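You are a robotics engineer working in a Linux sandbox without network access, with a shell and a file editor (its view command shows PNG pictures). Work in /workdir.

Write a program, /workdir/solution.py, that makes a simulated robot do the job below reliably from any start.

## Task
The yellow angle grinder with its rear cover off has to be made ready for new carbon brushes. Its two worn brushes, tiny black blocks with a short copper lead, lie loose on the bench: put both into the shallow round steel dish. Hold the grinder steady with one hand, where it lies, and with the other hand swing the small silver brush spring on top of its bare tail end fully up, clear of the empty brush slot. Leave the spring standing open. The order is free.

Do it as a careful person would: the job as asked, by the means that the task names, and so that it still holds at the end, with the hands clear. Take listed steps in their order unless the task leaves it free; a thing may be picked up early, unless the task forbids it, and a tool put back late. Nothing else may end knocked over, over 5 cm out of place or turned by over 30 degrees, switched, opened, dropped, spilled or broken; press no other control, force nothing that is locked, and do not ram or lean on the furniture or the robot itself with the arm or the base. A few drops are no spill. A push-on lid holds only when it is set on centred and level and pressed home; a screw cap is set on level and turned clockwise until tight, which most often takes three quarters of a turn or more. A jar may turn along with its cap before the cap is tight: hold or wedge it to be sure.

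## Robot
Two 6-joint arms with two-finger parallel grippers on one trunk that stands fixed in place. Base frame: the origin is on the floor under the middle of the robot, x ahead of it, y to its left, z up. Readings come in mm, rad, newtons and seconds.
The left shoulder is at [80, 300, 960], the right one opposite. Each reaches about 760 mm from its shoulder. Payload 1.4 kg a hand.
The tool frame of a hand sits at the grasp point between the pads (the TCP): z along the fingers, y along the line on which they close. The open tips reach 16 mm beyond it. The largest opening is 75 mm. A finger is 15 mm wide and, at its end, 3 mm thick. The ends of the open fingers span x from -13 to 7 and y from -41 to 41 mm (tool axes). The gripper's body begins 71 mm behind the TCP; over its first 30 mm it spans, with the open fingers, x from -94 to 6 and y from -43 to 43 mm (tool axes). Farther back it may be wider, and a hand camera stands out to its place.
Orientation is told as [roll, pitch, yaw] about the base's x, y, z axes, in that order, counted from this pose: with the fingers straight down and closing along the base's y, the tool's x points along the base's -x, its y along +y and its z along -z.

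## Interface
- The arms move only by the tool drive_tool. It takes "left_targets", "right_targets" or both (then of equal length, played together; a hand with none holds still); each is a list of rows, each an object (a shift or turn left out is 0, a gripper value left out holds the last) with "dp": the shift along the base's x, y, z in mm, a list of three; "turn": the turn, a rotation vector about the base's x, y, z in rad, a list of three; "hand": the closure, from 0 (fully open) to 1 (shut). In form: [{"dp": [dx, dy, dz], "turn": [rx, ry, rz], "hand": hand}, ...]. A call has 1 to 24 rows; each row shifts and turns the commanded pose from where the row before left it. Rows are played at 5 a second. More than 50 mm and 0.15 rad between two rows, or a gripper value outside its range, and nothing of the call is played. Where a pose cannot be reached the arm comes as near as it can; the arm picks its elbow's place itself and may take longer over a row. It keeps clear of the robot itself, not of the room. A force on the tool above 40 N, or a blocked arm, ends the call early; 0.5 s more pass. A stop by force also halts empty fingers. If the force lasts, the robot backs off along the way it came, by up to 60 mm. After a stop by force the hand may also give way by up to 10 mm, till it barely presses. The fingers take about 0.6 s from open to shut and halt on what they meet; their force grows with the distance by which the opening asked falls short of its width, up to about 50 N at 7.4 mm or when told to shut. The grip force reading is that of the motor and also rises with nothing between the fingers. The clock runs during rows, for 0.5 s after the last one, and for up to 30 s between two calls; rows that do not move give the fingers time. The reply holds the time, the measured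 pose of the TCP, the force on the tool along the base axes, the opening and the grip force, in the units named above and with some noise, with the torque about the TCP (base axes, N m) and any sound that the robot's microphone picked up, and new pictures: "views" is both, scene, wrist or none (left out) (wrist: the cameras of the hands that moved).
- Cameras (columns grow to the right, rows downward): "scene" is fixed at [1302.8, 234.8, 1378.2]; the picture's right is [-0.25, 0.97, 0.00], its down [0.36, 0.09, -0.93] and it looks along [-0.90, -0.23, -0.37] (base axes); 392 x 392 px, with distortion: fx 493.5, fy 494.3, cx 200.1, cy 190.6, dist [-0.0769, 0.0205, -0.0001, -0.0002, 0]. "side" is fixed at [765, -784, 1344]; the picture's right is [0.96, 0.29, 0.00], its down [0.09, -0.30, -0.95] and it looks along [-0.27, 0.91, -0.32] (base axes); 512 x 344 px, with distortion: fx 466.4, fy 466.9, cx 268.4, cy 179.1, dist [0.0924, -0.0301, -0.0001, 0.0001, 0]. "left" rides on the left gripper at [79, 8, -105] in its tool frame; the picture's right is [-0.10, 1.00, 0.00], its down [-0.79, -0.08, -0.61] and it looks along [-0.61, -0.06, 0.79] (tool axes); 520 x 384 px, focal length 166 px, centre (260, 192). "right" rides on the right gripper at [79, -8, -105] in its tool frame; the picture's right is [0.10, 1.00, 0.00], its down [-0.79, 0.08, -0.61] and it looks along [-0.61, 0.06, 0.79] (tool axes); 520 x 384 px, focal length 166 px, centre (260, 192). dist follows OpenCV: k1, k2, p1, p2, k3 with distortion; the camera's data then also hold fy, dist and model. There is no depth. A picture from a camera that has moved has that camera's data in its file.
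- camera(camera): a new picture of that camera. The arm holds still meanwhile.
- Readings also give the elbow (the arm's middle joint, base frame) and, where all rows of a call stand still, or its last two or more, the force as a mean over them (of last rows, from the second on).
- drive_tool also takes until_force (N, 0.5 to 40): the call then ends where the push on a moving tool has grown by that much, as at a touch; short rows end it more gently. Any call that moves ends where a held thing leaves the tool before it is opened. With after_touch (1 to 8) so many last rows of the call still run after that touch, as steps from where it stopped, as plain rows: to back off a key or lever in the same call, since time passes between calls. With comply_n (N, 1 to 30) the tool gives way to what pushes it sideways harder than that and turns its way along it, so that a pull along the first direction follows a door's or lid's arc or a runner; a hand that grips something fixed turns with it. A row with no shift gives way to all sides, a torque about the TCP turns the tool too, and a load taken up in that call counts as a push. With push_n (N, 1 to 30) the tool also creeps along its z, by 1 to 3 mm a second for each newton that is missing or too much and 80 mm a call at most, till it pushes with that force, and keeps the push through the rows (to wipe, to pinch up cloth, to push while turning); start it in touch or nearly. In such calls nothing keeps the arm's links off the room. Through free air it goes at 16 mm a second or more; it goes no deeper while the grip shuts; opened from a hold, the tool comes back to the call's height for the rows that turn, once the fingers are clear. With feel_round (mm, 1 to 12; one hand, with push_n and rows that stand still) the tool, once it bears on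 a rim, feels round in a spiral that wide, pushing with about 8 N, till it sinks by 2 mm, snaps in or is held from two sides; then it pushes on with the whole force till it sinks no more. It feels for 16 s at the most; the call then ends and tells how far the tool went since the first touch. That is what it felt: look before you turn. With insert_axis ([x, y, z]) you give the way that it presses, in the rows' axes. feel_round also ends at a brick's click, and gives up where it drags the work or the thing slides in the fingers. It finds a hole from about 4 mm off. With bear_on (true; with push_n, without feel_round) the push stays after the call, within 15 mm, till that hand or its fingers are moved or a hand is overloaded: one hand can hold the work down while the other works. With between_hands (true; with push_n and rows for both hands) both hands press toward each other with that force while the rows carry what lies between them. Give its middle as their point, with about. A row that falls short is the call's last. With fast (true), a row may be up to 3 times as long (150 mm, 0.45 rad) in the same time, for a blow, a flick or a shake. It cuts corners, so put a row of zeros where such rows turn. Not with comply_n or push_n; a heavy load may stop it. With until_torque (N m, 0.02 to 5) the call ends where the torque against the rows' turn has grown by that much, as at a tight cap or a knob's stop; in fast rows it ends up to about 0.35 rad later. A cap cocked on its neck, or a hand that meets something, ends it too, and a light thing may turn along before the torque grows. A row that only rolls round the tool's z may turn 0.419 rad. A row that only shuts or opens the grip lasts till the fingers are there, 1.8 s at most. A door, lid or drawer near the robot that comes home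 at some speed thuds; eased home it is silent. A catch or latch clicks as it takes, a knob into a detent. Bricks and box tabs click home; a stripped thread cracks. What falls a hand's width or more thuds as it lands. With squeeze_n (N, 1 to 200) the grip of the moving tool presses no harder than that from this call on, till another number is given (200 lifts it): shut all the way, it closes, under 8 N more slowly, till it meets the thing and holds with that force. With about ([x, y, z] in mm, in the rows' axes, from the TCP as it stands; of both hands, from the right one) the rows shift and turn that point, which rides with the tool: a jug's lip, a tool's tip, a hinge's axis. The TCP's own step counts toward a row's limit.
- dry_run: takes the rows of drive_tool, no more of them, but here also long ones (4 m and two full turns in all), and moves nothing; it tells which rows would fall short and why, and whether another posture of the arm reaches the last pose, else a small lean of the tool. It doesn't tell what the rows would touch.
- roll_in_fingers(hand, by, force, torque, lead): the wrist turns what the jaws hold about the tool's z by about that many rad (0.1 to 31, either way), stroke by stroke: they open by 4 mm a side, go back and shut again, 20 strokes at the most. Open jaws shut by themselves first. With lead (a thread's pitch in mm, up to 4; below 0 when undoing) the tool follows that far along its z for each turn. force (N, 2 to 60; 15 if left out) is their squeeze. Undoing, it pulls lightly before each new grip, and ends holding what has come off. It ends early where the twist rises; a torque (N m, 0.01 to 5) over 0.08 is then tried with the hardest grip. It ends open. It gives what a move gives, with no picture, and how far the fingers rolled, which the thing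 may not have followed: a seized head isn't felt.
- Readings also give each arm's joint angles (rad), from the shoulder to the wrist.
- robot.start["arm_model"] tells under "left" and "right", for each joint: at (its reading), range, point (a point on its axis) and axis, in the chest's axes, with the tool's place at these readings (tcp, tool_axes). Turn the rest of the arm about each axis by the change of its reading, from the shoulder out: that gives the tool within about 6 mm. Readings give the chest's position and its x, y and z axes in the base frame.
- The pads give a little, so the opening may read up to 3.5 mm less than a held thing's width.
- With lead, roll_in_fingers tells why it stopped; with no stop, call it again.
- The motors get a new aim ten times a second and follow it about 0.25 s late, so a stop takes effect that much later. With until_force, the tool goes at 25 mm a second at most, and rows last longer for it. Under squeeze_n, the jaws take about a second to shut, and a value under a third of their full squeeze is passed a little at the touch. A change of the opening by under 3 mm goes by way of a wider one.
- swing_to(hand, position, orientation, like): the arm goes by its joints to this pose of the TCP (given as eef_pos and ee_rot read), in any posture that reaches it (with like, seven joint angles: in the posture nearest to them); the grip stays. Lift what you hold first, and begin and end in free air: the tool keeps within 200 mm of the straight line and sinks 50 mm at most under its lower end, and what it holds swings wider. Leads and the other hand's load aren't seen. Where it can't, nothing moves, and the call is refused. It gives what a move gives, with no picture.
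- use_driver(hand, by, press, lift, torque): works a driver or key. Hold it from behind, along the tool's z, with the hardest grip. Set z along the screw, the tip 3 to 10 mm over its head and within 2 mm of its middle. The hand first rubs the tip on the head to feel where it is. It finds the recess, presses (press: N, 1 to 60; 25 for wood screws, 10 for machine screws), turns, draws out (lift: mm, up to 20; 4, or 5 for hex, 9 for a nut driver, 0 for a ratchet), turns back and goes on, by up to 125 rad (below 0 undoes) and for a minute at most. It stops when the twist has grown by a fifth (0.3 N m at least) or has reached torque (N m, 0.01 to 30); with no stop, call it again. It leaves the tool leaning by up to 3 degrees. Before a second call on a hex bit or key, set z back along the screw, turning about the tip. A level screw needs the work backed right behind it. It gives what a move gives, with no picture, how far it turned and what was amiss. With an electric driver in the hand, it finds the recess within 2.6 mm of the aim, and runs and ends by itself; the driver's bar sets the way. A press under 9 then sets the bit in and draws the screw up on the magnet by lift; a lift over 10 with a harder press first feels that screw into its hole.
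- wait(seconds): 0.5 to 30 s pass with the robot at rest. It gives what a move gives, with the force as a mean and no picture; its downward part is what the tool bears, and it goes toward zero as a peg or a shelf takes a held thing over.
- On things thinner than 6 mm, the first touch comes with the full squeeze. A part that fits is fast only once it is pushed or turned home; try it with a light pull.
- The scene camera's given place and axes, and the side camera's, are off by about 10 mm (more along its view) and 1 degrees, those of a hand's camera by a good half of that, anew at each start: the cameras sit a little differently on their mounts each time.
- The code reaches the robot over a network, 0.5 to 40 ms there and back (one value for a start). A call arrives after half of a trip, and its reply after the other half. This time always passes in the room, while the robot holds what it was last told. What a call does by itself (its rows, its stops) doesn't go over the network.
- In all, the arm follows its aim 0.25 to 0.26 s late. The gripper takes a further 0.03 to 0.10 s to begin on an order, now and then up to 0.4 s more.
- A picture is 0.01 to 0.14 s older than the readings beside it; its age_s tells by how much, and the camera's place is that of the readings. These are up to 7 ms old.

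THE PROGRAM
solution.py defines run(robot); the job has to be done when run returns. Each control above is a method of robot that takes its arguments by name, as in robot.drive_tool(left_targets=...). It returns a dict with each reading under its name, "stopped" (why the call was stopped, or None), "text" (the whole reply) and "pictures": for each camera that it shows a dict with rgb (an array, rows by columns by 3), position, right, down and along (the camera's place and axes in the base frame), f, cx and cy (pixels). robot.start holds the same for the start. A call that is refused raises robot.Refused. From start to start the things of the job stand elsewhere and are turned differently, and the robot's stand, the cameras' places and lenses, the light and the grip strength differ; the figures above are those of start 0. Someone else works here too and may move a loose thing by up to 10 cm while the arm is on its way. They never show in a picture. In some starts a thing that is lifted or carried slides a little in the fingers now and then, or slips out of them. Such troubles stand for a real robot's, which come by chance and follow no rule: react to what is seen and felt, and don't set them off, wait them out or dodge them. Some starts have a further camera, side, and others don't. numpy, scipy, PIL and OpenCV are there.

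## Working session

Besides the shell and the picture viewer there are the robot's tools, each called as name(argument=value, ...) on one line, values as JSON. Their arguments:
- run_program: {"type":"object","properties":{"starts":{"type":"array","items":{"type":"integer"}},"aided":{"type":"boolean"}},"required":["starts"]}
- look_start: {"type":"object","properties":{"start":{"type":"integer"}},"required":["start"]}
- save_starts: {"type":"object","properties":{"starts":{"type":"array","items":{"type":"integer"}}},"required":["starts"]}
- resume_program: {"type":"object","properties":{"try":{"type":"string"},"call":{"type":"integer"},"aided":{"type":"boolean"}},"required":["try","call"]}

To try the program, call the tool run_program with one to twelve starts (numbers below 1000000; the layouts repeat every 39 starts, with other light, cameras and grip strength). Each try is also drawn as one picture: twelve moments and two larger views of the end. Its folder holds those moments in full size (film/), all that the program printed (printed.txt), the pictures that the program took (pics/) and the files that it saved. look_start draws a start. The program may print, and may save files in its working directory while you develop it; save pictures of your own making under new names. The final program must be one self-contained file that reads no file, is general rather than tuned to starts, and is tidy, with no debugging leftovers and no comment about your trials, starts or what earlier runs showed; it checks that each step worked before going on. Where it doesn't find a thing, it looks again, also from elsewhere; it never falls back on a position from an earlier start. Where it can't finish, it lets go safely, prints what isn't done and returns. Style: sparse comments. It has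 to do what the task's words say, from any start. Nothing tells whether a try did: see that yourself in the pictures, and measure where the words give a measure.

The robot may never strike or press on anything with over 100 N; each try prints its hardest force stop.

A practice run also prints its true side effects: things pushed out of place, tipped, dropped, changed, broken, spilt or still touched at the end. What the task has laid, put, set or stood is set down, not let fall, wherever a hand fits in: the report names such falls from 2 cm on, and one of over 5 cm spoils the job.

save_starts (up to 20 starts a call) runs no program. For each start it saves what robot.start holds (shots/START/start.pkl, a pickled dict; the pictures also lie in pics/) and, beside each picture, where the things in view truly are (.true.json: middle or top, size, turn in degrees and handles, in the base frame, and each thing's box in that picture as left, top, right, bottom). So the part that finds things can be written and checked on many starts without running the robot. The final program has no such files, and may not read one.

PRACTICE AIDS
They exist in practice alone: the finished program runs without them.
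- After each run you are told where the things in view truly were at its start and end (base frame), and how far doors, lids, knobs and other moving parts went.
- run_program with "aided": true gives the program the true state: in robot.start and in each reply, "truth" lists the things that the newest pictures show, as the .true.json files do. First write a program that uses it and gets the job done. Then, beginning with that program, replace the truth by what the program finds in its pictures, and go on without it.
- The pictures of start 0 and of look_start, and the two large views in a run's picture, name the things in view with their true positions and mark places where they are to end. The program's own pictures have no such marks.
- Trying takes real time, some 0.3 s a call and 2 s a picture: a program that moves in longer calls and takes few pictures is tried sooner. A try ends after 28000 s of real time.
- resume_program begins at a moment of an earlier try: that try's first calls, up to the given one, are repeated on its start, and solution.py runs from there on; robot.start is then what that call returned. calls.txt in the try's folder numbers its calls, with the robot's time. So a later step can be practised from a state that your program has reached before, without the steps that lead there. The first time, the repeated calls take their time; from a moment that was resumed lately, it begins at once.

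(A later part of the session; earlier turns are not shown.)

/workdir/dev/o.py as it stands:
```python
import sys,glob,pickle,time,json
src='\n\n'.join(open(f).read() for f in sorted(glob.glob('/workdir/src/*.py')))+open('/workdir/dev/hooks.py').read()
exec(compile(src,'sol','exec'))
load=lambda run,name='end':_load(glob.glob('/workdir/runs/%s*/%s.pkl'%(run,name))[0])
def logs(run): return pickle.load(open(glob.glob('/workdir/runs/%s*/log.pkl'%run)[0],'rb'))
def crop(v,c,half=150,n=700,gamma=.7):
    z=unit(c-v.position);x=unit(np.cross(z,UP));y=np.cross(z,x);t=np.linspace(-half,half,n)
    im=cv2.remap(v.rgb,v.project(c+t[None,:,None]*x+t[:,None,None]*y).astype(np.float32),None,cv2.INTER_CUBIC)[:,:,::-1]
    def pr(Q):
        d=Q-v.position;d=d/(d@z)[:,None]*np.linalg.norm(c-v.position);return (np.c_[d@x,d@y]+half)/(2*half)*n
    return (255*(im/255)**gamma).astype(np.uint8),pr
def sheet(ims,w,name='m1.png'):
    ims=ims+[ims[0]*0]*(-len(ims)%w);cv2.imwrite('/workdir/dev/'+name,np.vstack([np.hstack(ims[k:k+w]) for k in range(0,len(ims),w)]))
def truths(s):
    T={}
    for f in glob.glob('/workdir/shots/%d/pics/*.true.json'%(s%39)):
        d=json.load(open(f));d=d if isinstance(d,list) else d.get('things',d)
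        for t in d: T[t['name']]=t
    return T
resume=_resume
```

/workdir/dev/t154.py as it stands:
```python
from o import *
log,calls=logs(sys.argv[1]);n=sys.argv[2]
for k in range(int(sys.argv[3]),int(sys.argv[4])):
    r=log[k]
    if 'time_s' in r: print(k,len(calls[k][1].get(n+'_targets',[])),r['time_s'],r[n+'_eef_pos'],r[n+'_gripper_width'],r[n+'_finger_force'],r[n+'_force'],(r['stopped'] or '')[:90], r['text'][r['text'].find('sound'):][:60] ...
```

```bash
cd /workdir; cut -c1-280 runs/072_start336/dbg.txt | sed -n 3,22p; cd dev; python t154.py 072_start336 right 196 210; cd ..; cut -c1-250 runs/072_start326/dbg.txt | sed -n 1,42p
```

```text
lead 0.52 [ 644. -131.  931.] False right 3 dish  0.27 [0.72 bulk 0.08 copper 0.22 block 1.00] gold 0.44 close 0.72 [-1.   0.5 -0.8] u [268.   0.   0.]
pinch cost 0.02 lean 0.48 tilt 0.46 open 18 bend 0.82 gap 15.9 [ 0.9  0.2 -2. ] others 27
sight [0.6 0.8 0.1] 1.59 [ 0.4  0.8 -0.2] 1.60 [ 0.6 -0.5  0.5] [ 0.5  0.7 -0.2] shut 5.1 lifted 5.1
release cost 0.02 lean 0.83 tilt 0.72 bend 0.93 gap 11.9 [ 0.5 -0.6 30. ]
dish [0. 2. 0.] 0.87 down [-1.1  0.3 -1.2] 5.1
dish [2. 0. 0.] 0.81 0.42 [ -3.  -8. -26.] 0.06 [  1.  -2. -25.] 
lead 0.34 [ 599. -165.  931.] False right 3 dish [ 2. -2. -2.] 0.36 [0.51 bulk 0.07 copper 0.31 block 1.00] gold 0.43 close 0.51 [ 2.2 -1.4 -1.3] w [87.  0.  0.]
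pinch cost 0.01 lean 0.48 tilt -0.31 open 16 bend 0.92 gap 15.7 [-0.5 -0.2 -3.1] others 8
sight [ 1.6 -0.2  0.4] 1.62 [1.  0.3 0.8] 1.53 [-0.6 -0.6  0.5] [-0.3 -0.   1. ] shut 0.3 lifted 16.4

lead 1.00 [ 601. -166.  917.] False right 3 dish  0.25 [0.54 bulk 0.02 copper 0.24 block 0.94] gold 0.42 close 0.54 [7.2 0.8 4.1] u [266. 240.   0.]
pinch cost 0.03 lean 0.59 tilt -0.25 open 12 bend 0.85 gap 14.7 [ 1.5  0.1 -1.2] others 4
sight [0.4 0.7 1.1] 1.29 [0.2 0.7 1.4] 1.37 [-0.7 -0.  -0.3] [ 0.2 -0.2 -1.5] [call 205: stopped in row 1 (right hand): the force on the tool passed its limit at 40 N (the readings are from after the stop); the commanded pose is now the measured one] shut 4.2 lifted 4.2
release cost 0.19 lean 1.01 tilt -0.61 bend 0.86 gap 14.3 [16.2 28.2 30. ]
dish [ 6.  4. -2.] 0.46 down [-0.4  0.8 -2. ] 4.1
dish [ 6. -4. -6.] 0.80 0.42 [ -5.  -8. -19.] 0.38 [ 17.  36. -22.] <stow_brushes call 234>
watch [ 5.4 -7.8 -1.8  0. ] 0.86 4 0.46
body [-0.9  2.6  0.4 -0. ] 0.61
above 0.29 [-1.6  0.6  0.   0. ] hold [-4.5 -0.4 -0.9] [-2.7  1.4 -0.6] 55.7 16.6
196 2 289.7 [610.3, -165.2, 949.2] 11.9 0.4 [2.7, -4.0, 9.1]  
197 2 290.6 [610.2, -165.0, 948.9] 11.9 0.2 [0.3, -4.3, 7.6]  
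198 2 291.5 [610.3, -165.0, 948.7] 11.9 0.4 [-1.0, -4.8, 7.5]  
199 2 292.4 [610.3, -164.6, 948.6] 12.4 0.5 [-2.6, -4.4, 7.3]  
200 2 293.4 [610.5, -164.5, 948.9] 12.1 0.4 [4.2, -3.7, 10.6]  
201 2 294.3 [610.4, -164.4, 948.6] 12.1 0.3 [1.3, -4.8, 10.6]  
202 2 295.2 [610.3, -164.3, 948.5] 12.3 0.2 [1.3, -4.9, 10.9]  
203 2 296.1 [610.2, -163.5, 948.1] 12.1 0.4 [-4.2, -5.8, 9.6]  
204 2 297.1 [610.4, -163.2, 948.0] 12.1 0.3 [-7.1, -5.9, 8.9]  
205 6 297.8 [610.9, -164.7, 950.4] 8.3 0.0 [6.5, -0.1, 2.3] stopped in row 1 (right hand): the force on the tool passed its limit at 40 N (the reading 
206 6 299.8 [611.1, -164.6, 950.2] 4.2 19.0 [4.0, 0.9, 2.0]  
207 10 302.3 [606.5, -170.9, 982.7] 4.2 18.4 [-7.9, -0.5, -3.1]  
208 3 305.9 [604.6, -170.6, 997.7] 4.2 18.5 [-3.1, 0.3, -2.4]  
209 7 307.8 [663.6, 10.1, 1056.4] 4.2 18.6 [-0.1, -0.5, -1.3]  
map 918.3602342606796 [718.   64.  959.4] 0.6617398470609042 [587.2 115.2 973.6   0. ] 0.4759751999993275
<map_room call 60>

lead 0.43 [698. -85. 932.] False right 3 dish  0.26 [0.57 bulk 0.00 copper 0.15 block 1.00] gold 0.44 close 0.57 [-0.2 -1.1 -2.4] u [275.   0.   0.]
pinch cost 0.02 lean 0.71 tilt -0.61 open 14 bend 0.79 gap 15.8 [-2.7 -0.1 -2.4] others 0
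sight [-0.1  1.6  0.9] 1.18 [0.2 0.9 0.6] 1.40 [ 0.4 -1.3  0.2] [-0.7 -0.3 -0.1] shut 6.8 lifted 6.8
release cost 2.00 lean 1.24 tilt -0.53 bend 0.64 gap 3.5 [-13.3  -4.3  41.7]
dish [-4.  0.  2.] 0.41 down [-0.4  1.2 -0.4] 6.3
dish [ 0. -2.  2.] 0.84 0.44 [  0.  -9. -26.] 0.15 [ -3.  -2. -24.] 
lead 0.23 [786. -52. 932.] False right 3 dish [ 0. -4.  2.] 0.32 [0.47 bulk 0.00 copper 0.17 block 1.00] gold 0.39 close 0.47 [ 4.5  3.5 -3. ] w [14.  0.  0.]
pinch cost 0.54 lean 1.18 tilt -0.92 open 12 bend 0.42 gap 4.8 [ 2.8 -1.3  0.2] others 0
drag cost 1.01 reach 766 [0.24, 1.3, -1.59, 8.75] bend 0.63 gap 14.7
sight [-0.4  0.1 -0.3] 1.23 [-0.7  0.  -0.6] 1.04 [-1. -1. -1.] [-0.7 -0.1 -1.4] shut 0.0 lifted 12.1

lead 1.00 [791. -49. 918.] False right 3 dish [ 2.  0. -2.] 0.34 [0.49 bulk 0.01 copper 0.16 block 0.99] gold 0.31 close 0.49 [ 6.4  1.4 10.5] w [16.  0.  0.]
pinch cost 0.67 lean 1.28 tilt -0.91 open 15 bend 0.42 gap 0.7 [ 4.1 -1.4  1.4] others 2
drag cost 1.45 reach 772 [0.23, 1.32, -1.57, 5.22] bend 0.60 gap 13.8
sight [-0.1 -0.  -0.3] 1.24 [-0.5  0.2 -0.4] 1.19 [-0.4  0.4 -0.1] [-1.3 -1.8 -0.4] shut 0.3 lifted 14.9

lead 1.00 [797. -48. 918.] False right 3 dish [4. 4. 0.] 0.40 [0.48 bulk 0.01 copper 0.20 block 1.00] gold 0.34 close 0.48 [ 6.3  3.6 10.5] w [15.  0.  0.]
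pinch cost 1.01 lean 1.33 tilt -0.91 open 15 bend 0.43 gap 0.4 [4.8 1.3 5.8] others 1
drag cost 2.10 reach 780 [0.24, 1.32, -1.58, 1.62] bend 0.52 gap 12.8

lead 0.22 [749. 366. 925.] False left 3 dish  0.16 [0.60 bulk 0.59 copper 0.04 block 1.00] gold 0.54 close 0.00 [-1.2 -0.8 -0.2] u [317.   0.  90.]

lead 0.19 [ 781. -322.  934.] False right 3 dish  0.00 [0.19 bulk 0.61 copper 0.06 block 1.00] gold 0.10 close 0.00 [ 10.9 -13.6   0.2] u [116.   0.   0.]

lead 0.18 [ 720. -100.  918.] True right 4 dish [2. 0. 2.] 0.39 
lead 0.38 [802. -44. 929.] False right 3 dish [ 4.  6. -2.] 0.35 [0.41 bulk 0.01 copper 0.14 block 0.99] gold 0.38 close 0.41 [ 1.3  1.5 -2. ] w [16.  0.  0.]
pinch cost 1.19 lean 1.30 tilt -0.93 open 16 bend 0.44 gap 0.3 [2.4 2.1 7.6] others 0
drag cost 2.15 reach 780 [0.24, 1.32, -1.57, 1.65] bend 0.49 gap 12.3

lead 0.18 [550.  70. 918.] True left 4 dish [ 2.  8. -2.] 0.72 
lead 0.18 [720. 240. 918.] True left 4 dish [ 4. 10. -2.] 0.54 
lead 0.20 [723. 347. 920.] False left 3 dish  0.10 [0.52 bulk 0.60 copper 0.07 block 1.00] gold 0.39 close 0.00 [24.1 20.6  3.7] u [311.   0.  90.]

lead 0.17 [ 550. -100.  918.] True left 4 dish  0.11 
lead 0.17 [531.  20. 923.] False left 3 dish  0.24 [0.11 bulk 0.05 copper 0.02 block 0.83] gold -0.07 close 0.00 [ 2.3  0.6 -1.8] w [110.  30.   0.]

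lead 0.16 [ 739. -215.  931.] False right 3 dish  0.06 [0.40 bulk 0.56 copper 0.67 block 1.00] gold 0.02 close 0.00 [ 3.6 16.6 -5.7] u [179.  15.   0.]

lead 0.16 [ 720. -270.  918.] True right 4 dish  0.10 
```

run_program(starts=[338,339,340,342,343,344])

```text
start 338: the program ran to its end; ended at 497 s after 311 calls; force stops 0; side effects: none; picture: runs/073_start338/film.png
truly, at the start (base frame, mm): worn carbon brush middle [649.0, -204.0, 927.0], turned 34.0 degrees; steel parts dish middle [665.0, -70.0, 941.0], turned -90.0 degrees; used carbon brush middle [650.0, -226.0, 927.0], turned -90.0 degrees; angle grinder middle [531.0, 32.0, 959.0], turned 0.0 degrees; solder spool middle [509.0, 292.0, 938.0], turned -90.0 degrees; cross-head screwdriver middle [519.0, -213.0, 928.0], turned -66.0 degrees; rear cover middle [530.0, -391.0, 950.0], turned 1.0 degrees; guard clamp lever middle [509.0, 171.0, 955.0], turned to -0.0 degrees (shut 0.0, open 70.0); side handle middle [464.0, 510.0, 941.0], turned 172.0 degrees; worn grinding disc middle [530.0, 148.0, 938.0], turned -90.0 degrees; grinder spindle middle [530.0, 147.0, 940.0], turned to 0.0 degrees (shut 0.0, open 360.0); soldering gun middle [587.0, 507.0, 936.0], turned -103.0 degrees; disc guard middle [540.0, 119.0, 940.0], turned to -0.0 degrees (shut -40.0, open 40.0); spindle lock button middle [520.0, 107.0, 1002.0], slid to -0.0 (shut 0.0, open 4.0); tape measure middle [635.0, 281.0, 937.0], turned -87.0 degrees; cover screw middle [519.0, -558.0, 923.0], turned -140.0 degrees
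truly, at the end (base frame, mm): worn carbon brush middle [628.0, -51.0, 941.0], turned -5.0 degrees; steel parts dish middle [665.0, -70.0, 941.0], turned -90.0 degrees; used carbon brush middle [671.0, -63.0, 941.0], turned -101.0 degrees; angle grinder middle [531.0, 32.0, 959.0], turned 0.0 degrees; upper brush spring middle [542.0, -39.0, 973.0], turned to 80.0 degrees (shut 0.0, open 80.0); solder spool middle [509.0, 292.0, 938.0], turned -90.0 degrees; rear cover middle [530.0, -391.0, 950.0], turned 1.0 degrees; cross-head screwdriver middle [519.0, -213.0, 928.0], turned -66.0 degrees; guard clamp lever middle [509.0, 171.0, 955.0], turned to -0.0 degrees (shut 0.0, open 70.0); spindle lock button middle [520.0, 107.0, 1002.0], slid to -0.0 (shut 0.0, open 4.0); tape lock slider middle [599.0, 284.0, 937.0], slid to 0.0 (shut 0.0, open 6.0); tape hook middle [603.0, 298.0, 937.0], slid to -0.0 (shut 0.0, open 48.0); worn grinding disc middle [530.0, 147.0, 938.0], turned -90.0 degrees; soldering gun middle [587.0, 507.0, 936.0], turned -103.0 degrees; tape measure middle [635.0, 281.0, 937.0], turned -87.0 degrees; side handle middle [464.0, 510.0, 941.0], turned 172.0 degrees
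truly, parts that move: guard clamp lever turns from 0 (shut) to 70 (open) degrees: -0 at the start, -0 to -0 on the way, -0 at the end; grinder spindle turns from 0 (shut) to 360 (open) degrees: 0 at the start, 0 to 0 on the way, 0 at the end; disc guard turns from -40 (shut) to 40 (open) degrees: -0 at the start, -0 to -0 on the way, -0 at the end; spindle lock button slides from 0 (shut) to 4 (open) mm: -0 at the start, -0 to -0 on the way, -0 at the end; grinder switch slides from 0 (shut) to 12 (open) mm: -0 at the start, -0 to -0 on the way, -0 at the end; tape lock slider slides from 0 (shut) to 6 (open) mm: 0 at the start, 0 to 0 on the way, 0 at the end; tape hook slides from 0 (shut) to 48 (open) mm: -0 at the start, -0 to -0 on the way, -0 at the end; spare switch rocker turns from -10 (shut) to 10 (open) degrees: -10 at the start, -10 to -10 on the way, -10 at the end
drags 0 leads 5 pinches 2 shut 5.1 3.8 releases 2 hold 55.6 pushes 20 watch 9 80 80

start 339: the program ran to its end; ended at 496 s after 305 calls; force stops 0; side effects: none; picture: runs/073_start339/film.png
truly, at the start (base frame, mm): worn carbon brush middle [637.0, -198.0, 927.0], turned -34.0 degrees; steel parts dish middle [673.0, 46.0, 941.0], turned 174.0 degrees; used carbon brush middle [650.0, -126.0, 927.0], turned -90.0 degrees; angle grinder middle [531.0, 132.0, 959.0], turned 0.0 degrees; solder spool middle [509.0, 392.0, 938.0], turned -90.0 degrees; rear cover middle [530.0, -291.0, 950.0], turned 1.0 degrees; worn grinding disc middle [530.0, 248.0, 938.0], turned -90.0 degrees; disc guard middle [540.0, 219.0, 940.0], turned to -0.0 degrees (shut -40.0, open 40.0); spindle lock button middle [520.0, 207.0, 1002.0], slid to -0.0 (shut 0.0, open 4.0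); cover screw middle [519.0, -458.0, 923.0], turned -140.0 degrees; cross-head screwdriver middle [519.0, -113.0, 928.0], turned -66.0 degrees; grinder switch middle [565.0, 121.0, 963.0], slid to -0.0 (shut 0.0, open 12.0); grinder cord middle [629.0, -381.0, 929.0]; tape measure middle [635.0, 381.0, 937.0], turned -87.0 degrees; side handle middle [464.0, 610.0, 941.0], turned 172.0 degrees; soldering gun middle [587.0, 607.0, 936.0], turned -103.0 degrees
truly, at the end (base frame, mm): worn carbon brush middle [682.0, 18.0, 939.0], turned 30.0 degrees; steel parts dish middle [673.0, 45.0, 941.0], turned 173.0 degrees; used carbon brush middle [679.0, 51.0, 941.0], turned -126.0 degrees; angle grinder middle [531.0, 132.0, 959.0], turned 0.0 degrees; spindle lock button middle [520.0, 207.0, 1002.0], slid to -0.0 (shut 0.0, open 4.0); guard clamp lever middle [510.0, 271.0, 955.0], turned to -0.0 degrees (shut 0.0, open 70.0); rear cover middle [530.0, -290.0, 950.0], turned 2.0 degrees; worn grinding disc middle [530.0, 248.0, 938.0], turned -90.0 degrees; solder spool middle [509.0, 392.0, 938.0], turned -90.0 degrees; disc guard middle [540.0, 218.0, 940.0], turned to -0.0 degrees (shut -40.0, open 40.0); tape lock slider middle [599.0, 384.0, 937.0], slid to 0.0 (shut 0.0, open 6.0); cross-head screwdriver middle [519.0, -112.0, 928.0], turned -67.0 degrees; tape hook middle [603.0, 398.0, 937.0], slid to -0.0 (shut 0.0, open 48.0); grinder switch middle [565.0, 121.0, 963.0], slid to -0.0 (shut 0.0, open 12.0); tape measure middle [635.0, 381.0, 937.0], turned -87.0 degrees; grinder cord middle [629.0, -380.0, 928.0]
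truly, parts that move: disc guard turns from -40 (shut) to 40 (open) degrees: -0 at the start, -0 to -0 on the way, -0 at the end; spindle lock button slides from 0 (shut) to 4 (open) mm: -0 at the start, -0 to -0 on the way, -0 at the end; grinder switch slides from 0 (shut) to 12 (open) mm: -0 at the start, -0 to -0 on the way, -0 at the end; guard clamp lever turns from 0 (shut) to 70 (open) degrees: -0 at the start, -0 to -0 on the way, -0 at the end; tape lock slider slides from 0 (shut) to 6 (open) mm: 0 at the start, 0 to 0 on the way, 0 at the end; tape hook slides from 0 (shut) to 48 (open) mm: -0 at the start, -0 to -0 on the way, -0 at the end; brush box flap turns from 0 (shut) to 130 (open) degrees: -0 at the start, -0 to -0 on the way, -0 at the end; spare switch rocker turns from -10 (shut) to 10 (open) degrees: -10 at the start, -10 to -10 on the way, -10 at the end
drags 0 leads 3 pinches 2 shut 5.3 4.2 releases 2 hold 55.5 pushes 20 watch 9 80 82

start 340: the program ran to its end; ended at 448 s after 274 calls; force stops 0; side effects: none; picture: runs/073_start340/film.png
truly, at the start (base frame, mm): worn carbon brush middle [695.0, -132.0, 927.0], turned 126.0 degrees; steel parts dish middle [665.0, -20.0, 941.0], turned -90.0 degrees; used carbon brush middle [650.0, -176.0, 927.0], turned -90.0 degrees; angle grinder middle [531.0, 82.0, 959.0], turned 0.0 degrees; solder spool middle [509.0, 342.0, 938.0], turned -90.0 degrees; guard clamp lever middle [509.0, 221.0, 955.0], turned to -0.0 degrees (shut 0.0, open 70.0); rear cover middle [530.0, -341.0, 950.0], turned 1.0 degrees; worn grinding disc middle [530.0, 198.0, 938.0], turned -90.0 degrees; grinder spindle middle [530.0, 197.0, 940.0], turned to 0.0 degrees (shut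 0.0, open 360.0); cross-head screwdriver middle [519.0, -163.0, 928.0], turned -66.0 degrees; disc guard middle [540.0, 169.0, 940.0], turned to -0.0 degrees (shut -40.0, open 40.0); spindle lock button middle [520.0, 157.0, 1002.0], slid to -0.0 (shut 0.0, open 4.0); cover screw middle [519.0, -508.0, 923.0], turned -140.0 degrees; side handle middle [464.0, 560.0, 941.0], turned 172.0 degrees; soldering gun middle [587.0, 557.0, 936.0], turned -103.0 degrees; tape measure middle [635.0, 331.0, 937.0], turned -87.0 degrees
truly, at the end (base frame, mm): worn carbon brush middle [672.0, -64.0, 941.0], turned 121.0 degrees; steel parts dish middle [665.0, -20.0, 941.0], turned -91.0 degrees; used carbon brush middle [671.0, -9.0, 937.0], turned 9.0 degrees; angle grinder middle [531.0, 82.0, 959.0], turned 0.0 degrees; rear cover middle [530.0, -341.0, 950.0], turned 1.0 degrees; guard clamp lever middle [509.0, 221.0, 955.0], turned to -0.0 degrees (shut 0.0, open 70.0); solder spool middle [509.0, 342.0, 938.0], turned -90.0 degrees; spindle lock button middle [520.0, 157.0, 1002.0], slid to -0.0 (shut 0.0, open 4.0); cross-head screwdriver middle [519.0, -163.0, 928.0], turned -66.0 degrees; worn grinding disc middle [530.0, 197.0, 938.0], turned -90.0 degrees; disc guard middle [540.0, 168.0, 940.0], turned to -0.0 degrees (shut -40.0, open 40.0); tape lock slider middle [599.0, 334.0, 937.0], slid to 0.0 (shut 0.0, open 6.0); tape hook middle [603.0, 348.0, 937.0], slid to -0.0 (shut 0.0, open 48.0); tape measure middle [635.0, 331.0, 937.0], turned -87.0 degrees; soldering gun middle [587.0, 557.0, 936.0], turned -103.0 degrees; grinder cord middle [629.0, -431.0, 929.0]
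truly, parts that move: guard clamp lever turns from 0 (shut) to 70 (open) degrees: -0 at the start, -0 to -0 on the way, -0 at the end; grinder spindle turns from 0 (shut) to 360 (open) degrees: 0 at the start, 0 to 0 on the way, 0 at the end; disc guard turns from -40 (shut) to 40 (open) degrees: -0 at the start, -0 to -0 on the way, -0 at the end; spindle lock button slides from 0 (shut) to 4 (open) mm: -0 at the start, -0 to -0 on the way, -0 at the end; grinder switch slides from 0 (shut) to 12 (open) mm: -0 at the start, -0 to -0 on the way, -0 at the end; tape lock slider slides from 0 (shut) to 6 (open) mm: 0 at the start, 0 to 0 on the way, 0 at the end; tape hook slides from 0 (shut) to 48 (open) mm: -0 at the start, -0 to -0 on the way, -0 at the end; spare switch rocker turns from -10 (shut) to 10 (open) degrees: -10 at the start, -10 to -10 on the way, -10 at the end
drags 0 leads 2 pinches 2 shut 6.5 7.3 releases 2 hold 55.3 pushes 17 watch 5 82 80

start 342: the program ran to its end; ended at 415 s after 271 calls; force stops 0; side effects: none; picture: runs/073_start342/film.png
truly, at the start (base frame, mm): worn carbon brush middle [676.0, -173.0, 927.0], turned 45.0 degrees; steel parts dish middle [665.0, -70.0, 941.0], turned -90.0 degrees; used carbon brush middle [650.0, -226.0, 927.0], turned -90.0 degrees; angle grinder middle [531.0, 32.0, 959.0], turned 0.0 degrees; solder spool middle [509.0, 292.0, 938.0], turned -90.0 degrees; cross-head screwdriver middle [519.0, -213.0, 928.0], turned -66.0 degrees; rear cover middle [530.0, -391.0, 950.0], turned 1.0 degrees; guard clamp lever middle [509.0, 171.0, 955.0], turned to -0.0 degrees (shut 0.0, open 70.0); side handle middle [464.0, 510.0, 941.0], turned 172.0 degrees; flange nut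 middle [530.0, 148.0, 933.0], turned -90.0 degrees; worn grinding disc middle [530.0, 148.0, 938.0], turned -90.0 degrees; grinder spindle middle [530.0, 147.0, 940.0], turned to 0.0 degrees (shut 0.0, open 360.0); soldering gun middle [587.0, 507.0, 936.0], turned -103.0 degrees; disc guard middle [540.0, 119.0, 940.0], turned to -0.0 degrees (shut -40.0, open 40.0); spindle lock button middle [520.0, 107.0, 1002.0], slid to -0.0 (shut 0.0, open 4.0); tape measure middle [635.0, 281.0, 937.0], turned -87.0 degrees
truly, at the end (base frame, mm): worn carbon brush middle [664.0, -53.0, 941.0], turned 30.0 degrees; steel parts dish middle [665.0, -70.0, 941.0], turned -90.0 degrees; used carbon brush middle [672.0, -58.0, 937.0], turned 13.0 degrees; angle grinder middle [531.0, 32.0, 959.0], turned 1.0 degrees; solder spool middle [509.0, 292.0, 938.0], turned -90.0 degrees; rear cover middle [530.0, -390.0, 950.0], turned 2.0 degrees; cross-head screwdriver middle [519.0, -212.0, 928.0], turned -67.0 degrees; guard clamp lever middle [509.0, 171.0, 955.0], turned to -0.0 degrees (shut 0.0, open 70.0); spindle lock button middle [520.0, 107.0, 1002.0], slid to -0.0 (shut 0.0, open 4.0); tape lock slider middle [599.0, 284.0, 937.0], slid to 0.0 (shut 0.0, open 6.0); tape hook middle [603.0, 298.0, 937.0], slid to -0.0 (shut 0.0, open 48.0); worn grinding disc middle [530.0, 147.0, 938.0], turned -89.0 degrees; soldering gun middle [587.0, 507.0, 936.0], turned -103.0 degrees; tape measure middle [635.0, 281.0, 937.0], turned -87.0 degrees; side handle middle [464.0, 510.0, 941.0], turned 172.0 degrees; disc guard middle [540.0, 119.0, 940.0], turned to -0.0 degrees (shut -40.0, open 40.0)
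truly, parts that move: guard clamp lever turns from 0 (shut) to 70 (open) degrees: -0 at the start, -0 to -0 on the way, -0 at the end; grinder spindle turns from 0 (shut) to 360 (open) degrees: 0 at the start, 0 to 0 on the way, 0 at the end; disc guard turns from -40 (shut) to 40 (open) degrees: -0 at the start, -0 to -0 on the way, -0 at the end; spindle lock button slides from 0 (shut) to 4 (open) mm: -0 at the start, -0 to -0 on the way, -0 at the end; grinder switch slides from 0 (shut) to 12 (open) mm: -0 at the start, -0 to -0 on the way, -0 at the end; tape lock slider slides from 0 (shut) to 6 (open) mm: 0 at the start, 0 to 0 on the way, 0 at the end; tape hook slides from 0 (shut) to 48 (open) mm: -0 at the start, -0 to -0 on the way, -0 at the end; spare switch rocker turns from -10 (shut) to 10 (open) degrees: -10 at the start, -10 to -10 on the way, -10 at the end
drags 0 leads 2 pinches 2 shut 6.6 4.6 releases 2 hold 55.4 pushes 23 watch 11 84 77

start 343: the program ran to its end; ended at 584 s after 375 calls; force stops 0; side effects: none; picture: runs/073_start343/film.png
truly, at the start (base frame, mm): worn carbon brush middle [598.0, -202.0, 927.0], turned -25.0 degrees; steel parts dish middle [677.0, 32.0, 941.0], turned 88.0 degrees; used carbon brush middle [650.0, -126.0, 927.0], turned -90.0 degrees; angle grinder middle [531.0, 132.0, 959.0], turned 0.0 degrees; solder spool middle [509.0, 392.0, 938.0], turned -90.0 degrees; rear cover middle [530.0, -291.0, 950.0], turned 1.0 degrees; worn grinding disc middle [530.0, 248.0, 938.0], turned -90.0 degrees; disc guard middle [540.0, 219.0, 940.0], turned to -0.0 degrees (shut -40.0, open 40.0); spindle lock button middle [520.0, 207.0, 1002.0], slid to -0.0 (shut 0.0, open 4.0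); cover screw middle [519.0, -458.0, 923.0], turned -140.0 degrees; cross-head screwdriver middle [519.0, -113.0, 928.0], turned -66.0 degrees; tape lock slider middle [599.0, 384.0, 937.0], slid to 0.0 (shut 0.0, open 6.0); tape hook middle [603.0, 398.0, 937.0], slid to -0.0 (shut 0.0, open 48.0); grinder switch middle [565.0, 121.0, 963.0], slid to -0.0 (shut 0.0, open 12.0); grinder cord middle [629.0, -381.0, 929.0]; tape measure middle [635.0, 381.0, 937.0], turned -87.0 degrees
truly, at the end (base frame, mm): worn carbon brush middle [662.0, 19.0, 939.0], turned 38.0 degrees; steel parts dish middle [677.0, 32.0, 941.0], turned 88.0 degrees; used carbon brush middle [681.0, 56.0, 941.0], turned -89.0 degrees; angle grinder middle [531.0, 133.0, 959.0], turned 1.0 degrees; spindle lock button middle [520.0, 207.0, 1002.0], slid to -0.0 (shut 0.0, open 4.0); guard clamp lever middle [509.0, 271.0, 955.0], turned to -0.0 degrees (shut 0.0, open 70.0); rear cover middle [530.0, -290.0, 950.0], turned 2.0 degrees; worn grinding disc middle [530.0, 248.0, 938.0], turned -89.0 degrees; solder spool middle [509.0, 392.0, 938.0], turned -90.0 degrees; disc guard middle [540.0, 219.0, 940.0], turned to -0.0 degrees (shut -40.0, open 40.0); tape lock slider middle [599.0, 384.0, 937.0], slid to 0.0 (shut 0.0, open 6.0); cross-head screwdriver middle [519.0, -112.0, 928.0], turned -67.0 degrees; tape hook middle [603.0, 398.0, 937.0], slid to -0.0 (shut 0.0, open 48.0); grinder switch middle [566.0, 121.0, 963.0], slid to -0.0 (shut 0.0, open 12.0); tape measure middle [635.0, 381.0, 937.0], turned -87.0 degrees; grinder cord middle [629.0, -380.0, 928.0]
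truly, parts that move: disc guard turns from -40 (shut) to 40 (open) degrees: -0 at the start, -0 to -0 on the way, -0 at the end; spindle lock button slides from 0 (shut) to 4 (open) mm: -0 at the start, -0 to -0 on the way, -0 at the end; tape lock slider slides from 0 (shut) to 6 (open) mm: 0 at the start, 0 to 0 on the way, 0 at the end; tape hook slides from 0 (shut) to 48 (open) mm: -0 at the start, -0 to -0 on the way, -0 at the end; grinder switch slides from 0 (shut) to 12 (open) mm: -0 at the start, -0 to -0 on the way, -0 at the end; guard clamp lever turns from 0 (shut) to 70 (open) degrees: -0 at the start, -0 to -0 on the way, -0 at the end; brush box flap turns from 0 (shut) to 130 (open) degrees: -0 at the start, -0 to -0 on the way, -0 at the end; spare switch rocker turns from -10 (shut) to 10 (open) degrees: -10 at the start, -10 to -10 on the way, -10 at the end
drags 0 leads 3 pinches 3 shut 6.0 4.9 releases 2 hold 55.6 pushes 18 15 watch 4 56 79 76

start 344: the program ran to its end; ended at 565 s after 353 calls; force stops 0; side effects: none; picture: runs/073_start344/film.png
truly, at the start (base frame, mm): worn carbon brush middle [683.0, -195.0, 927.0], turned -19.0 degrees; steel parts dish middle [665.0, -20.0, 941.0], turned -90.0 degrees; used carbon brush middle [650.0, -176.0, 927.0], turned -90.0 degrees; angle grinder middle [531.0, 82.0, 959.0], turned 0.0 degrees; solder spool middle [509.0, 342.0, 938.0], turned -90.0 degrees; rear cover middle [530.0, -341.0, 950.0], turned 1.0 degrees; worn grinding disc middle [530.0, 198.0, 938.0], turned -90.0 degrees; cross-head screwdriver middle [519.0, -163.0, 928.0], turned -66.0 degrees; disc guard middle [540.0, 169.0, 940.0], turned to -0.0 degrees (shut -40.0, open 40.0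); spindle lock button middle [520.0, 157.0, 1002.0], slid to -0.0 (shut 0.0, open 4.0); cover screw middle [519.0, -508.0, 923.0], turned -140.0 degrees; side handle middle [464.0, 560.0, 941.0], turned 172.0 degrees; soldering gun middle [587.0, 557.0, 936.0], turned -103.0 degrees; tape measure middle [635.0, 331.0, 937.0], turned -87.0 degrees; grinder cord middle [629.0, -431.0, 929.0]; grinder switch middle [565.0, 71.0, 963.0], slid to -0.0 (shut 0.0, open 12.0)
truly, at the end (base frame, mm): worn carbon brush middle [633.0, -34.0, 939.0], turned 21.0 degrees; steel parts dish middle [665.0, -20.0, 941.0], turned -90.0 degrees; used carbon brush middle [679.0, -17.0, 941.0], turned -94.0 degrees; angle grinder middle [531.0, 82.0, 959.0], turned 1.0 degrees; rear cover middle [530.0, -340.0, 950.0], turned 2.0 degrees; guard clamp lever middle [509.0, 221.0, 955.0], turned to -0.0 degrees (shut 0.0, open 70.0); solder spool middle [509.0, 342.0, 938.0], turned -90.0 degrees; spindle lock button middle [520.0, 157.0, 1002.0], slid to -0.0 (shut 0.0, open 4.0); cross-head screwdriver middle [519.0, -162.0, 928.0], turned -67.0 degrees; worn grinding disc middle [530.0, 197.0, 938.0], turned -90.0 degrees; disc guard middle [540.0, 168.0, 940.0], turned to -0.0 degrees (shut -40.0, open 40.0); tape lock slider middle [599.0, 334.0, 937.0], slid to 0.0 (shut 0.0, open 6.0); tape hook middle [603.0, 348.0, 937.0], slid to -0.0 (shut 0.0, open 48.0); tape measure middle [635.0, 331.0, 937.0], turned -87.0 degrees; soldering gun middle [587.0, 557.0, 936.0], turned -103.0 degrees; grinder cord middle [629.0, -430.0, 928.0]
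truly, parts that move: disc guard turns from -40 (shut) to 40 (open) degrees: -0 at the start, -0 to -0 on the way, -0 at the end; spindle lock button slides from 0 (shut) to 4 (open) mm: -0 at the start, -0 to -0 on the way, -0 at the end; grinder switch slides from 0 (shut) to 12 (open) mm: -0 at the start, -0 to -0 on the way, -0 at the end; guard clamp lever turns from 0 (shut) to 70 (open) degrees: -0 at the start, -0 to -0 on the way, -0 at the end; tape lock slider slides from 0 (shut) to 6 (open) mm: 0 at the start, 0 to 0 on the way, 0 at the end; tape hook slides from 0 (shut) to 48 (open) mm: -0 at the start, -0 to -0 on the way, -0 at the end; spare switch rocker turns from -10 (shut) to 10 (open) degrees: -10 at the start, -10 to -10 on the way, -10 at the end; brush box flap turns from 0 (shut) to 130 (open) degrees: -0 at the start, -0 to -0 on the way, -0 at the end
drags 0 leads 2 pinches 2 shut 4.2 4.2 releases 2 hold 55.1 pushes 18 24 watch 7 6 81 80
```

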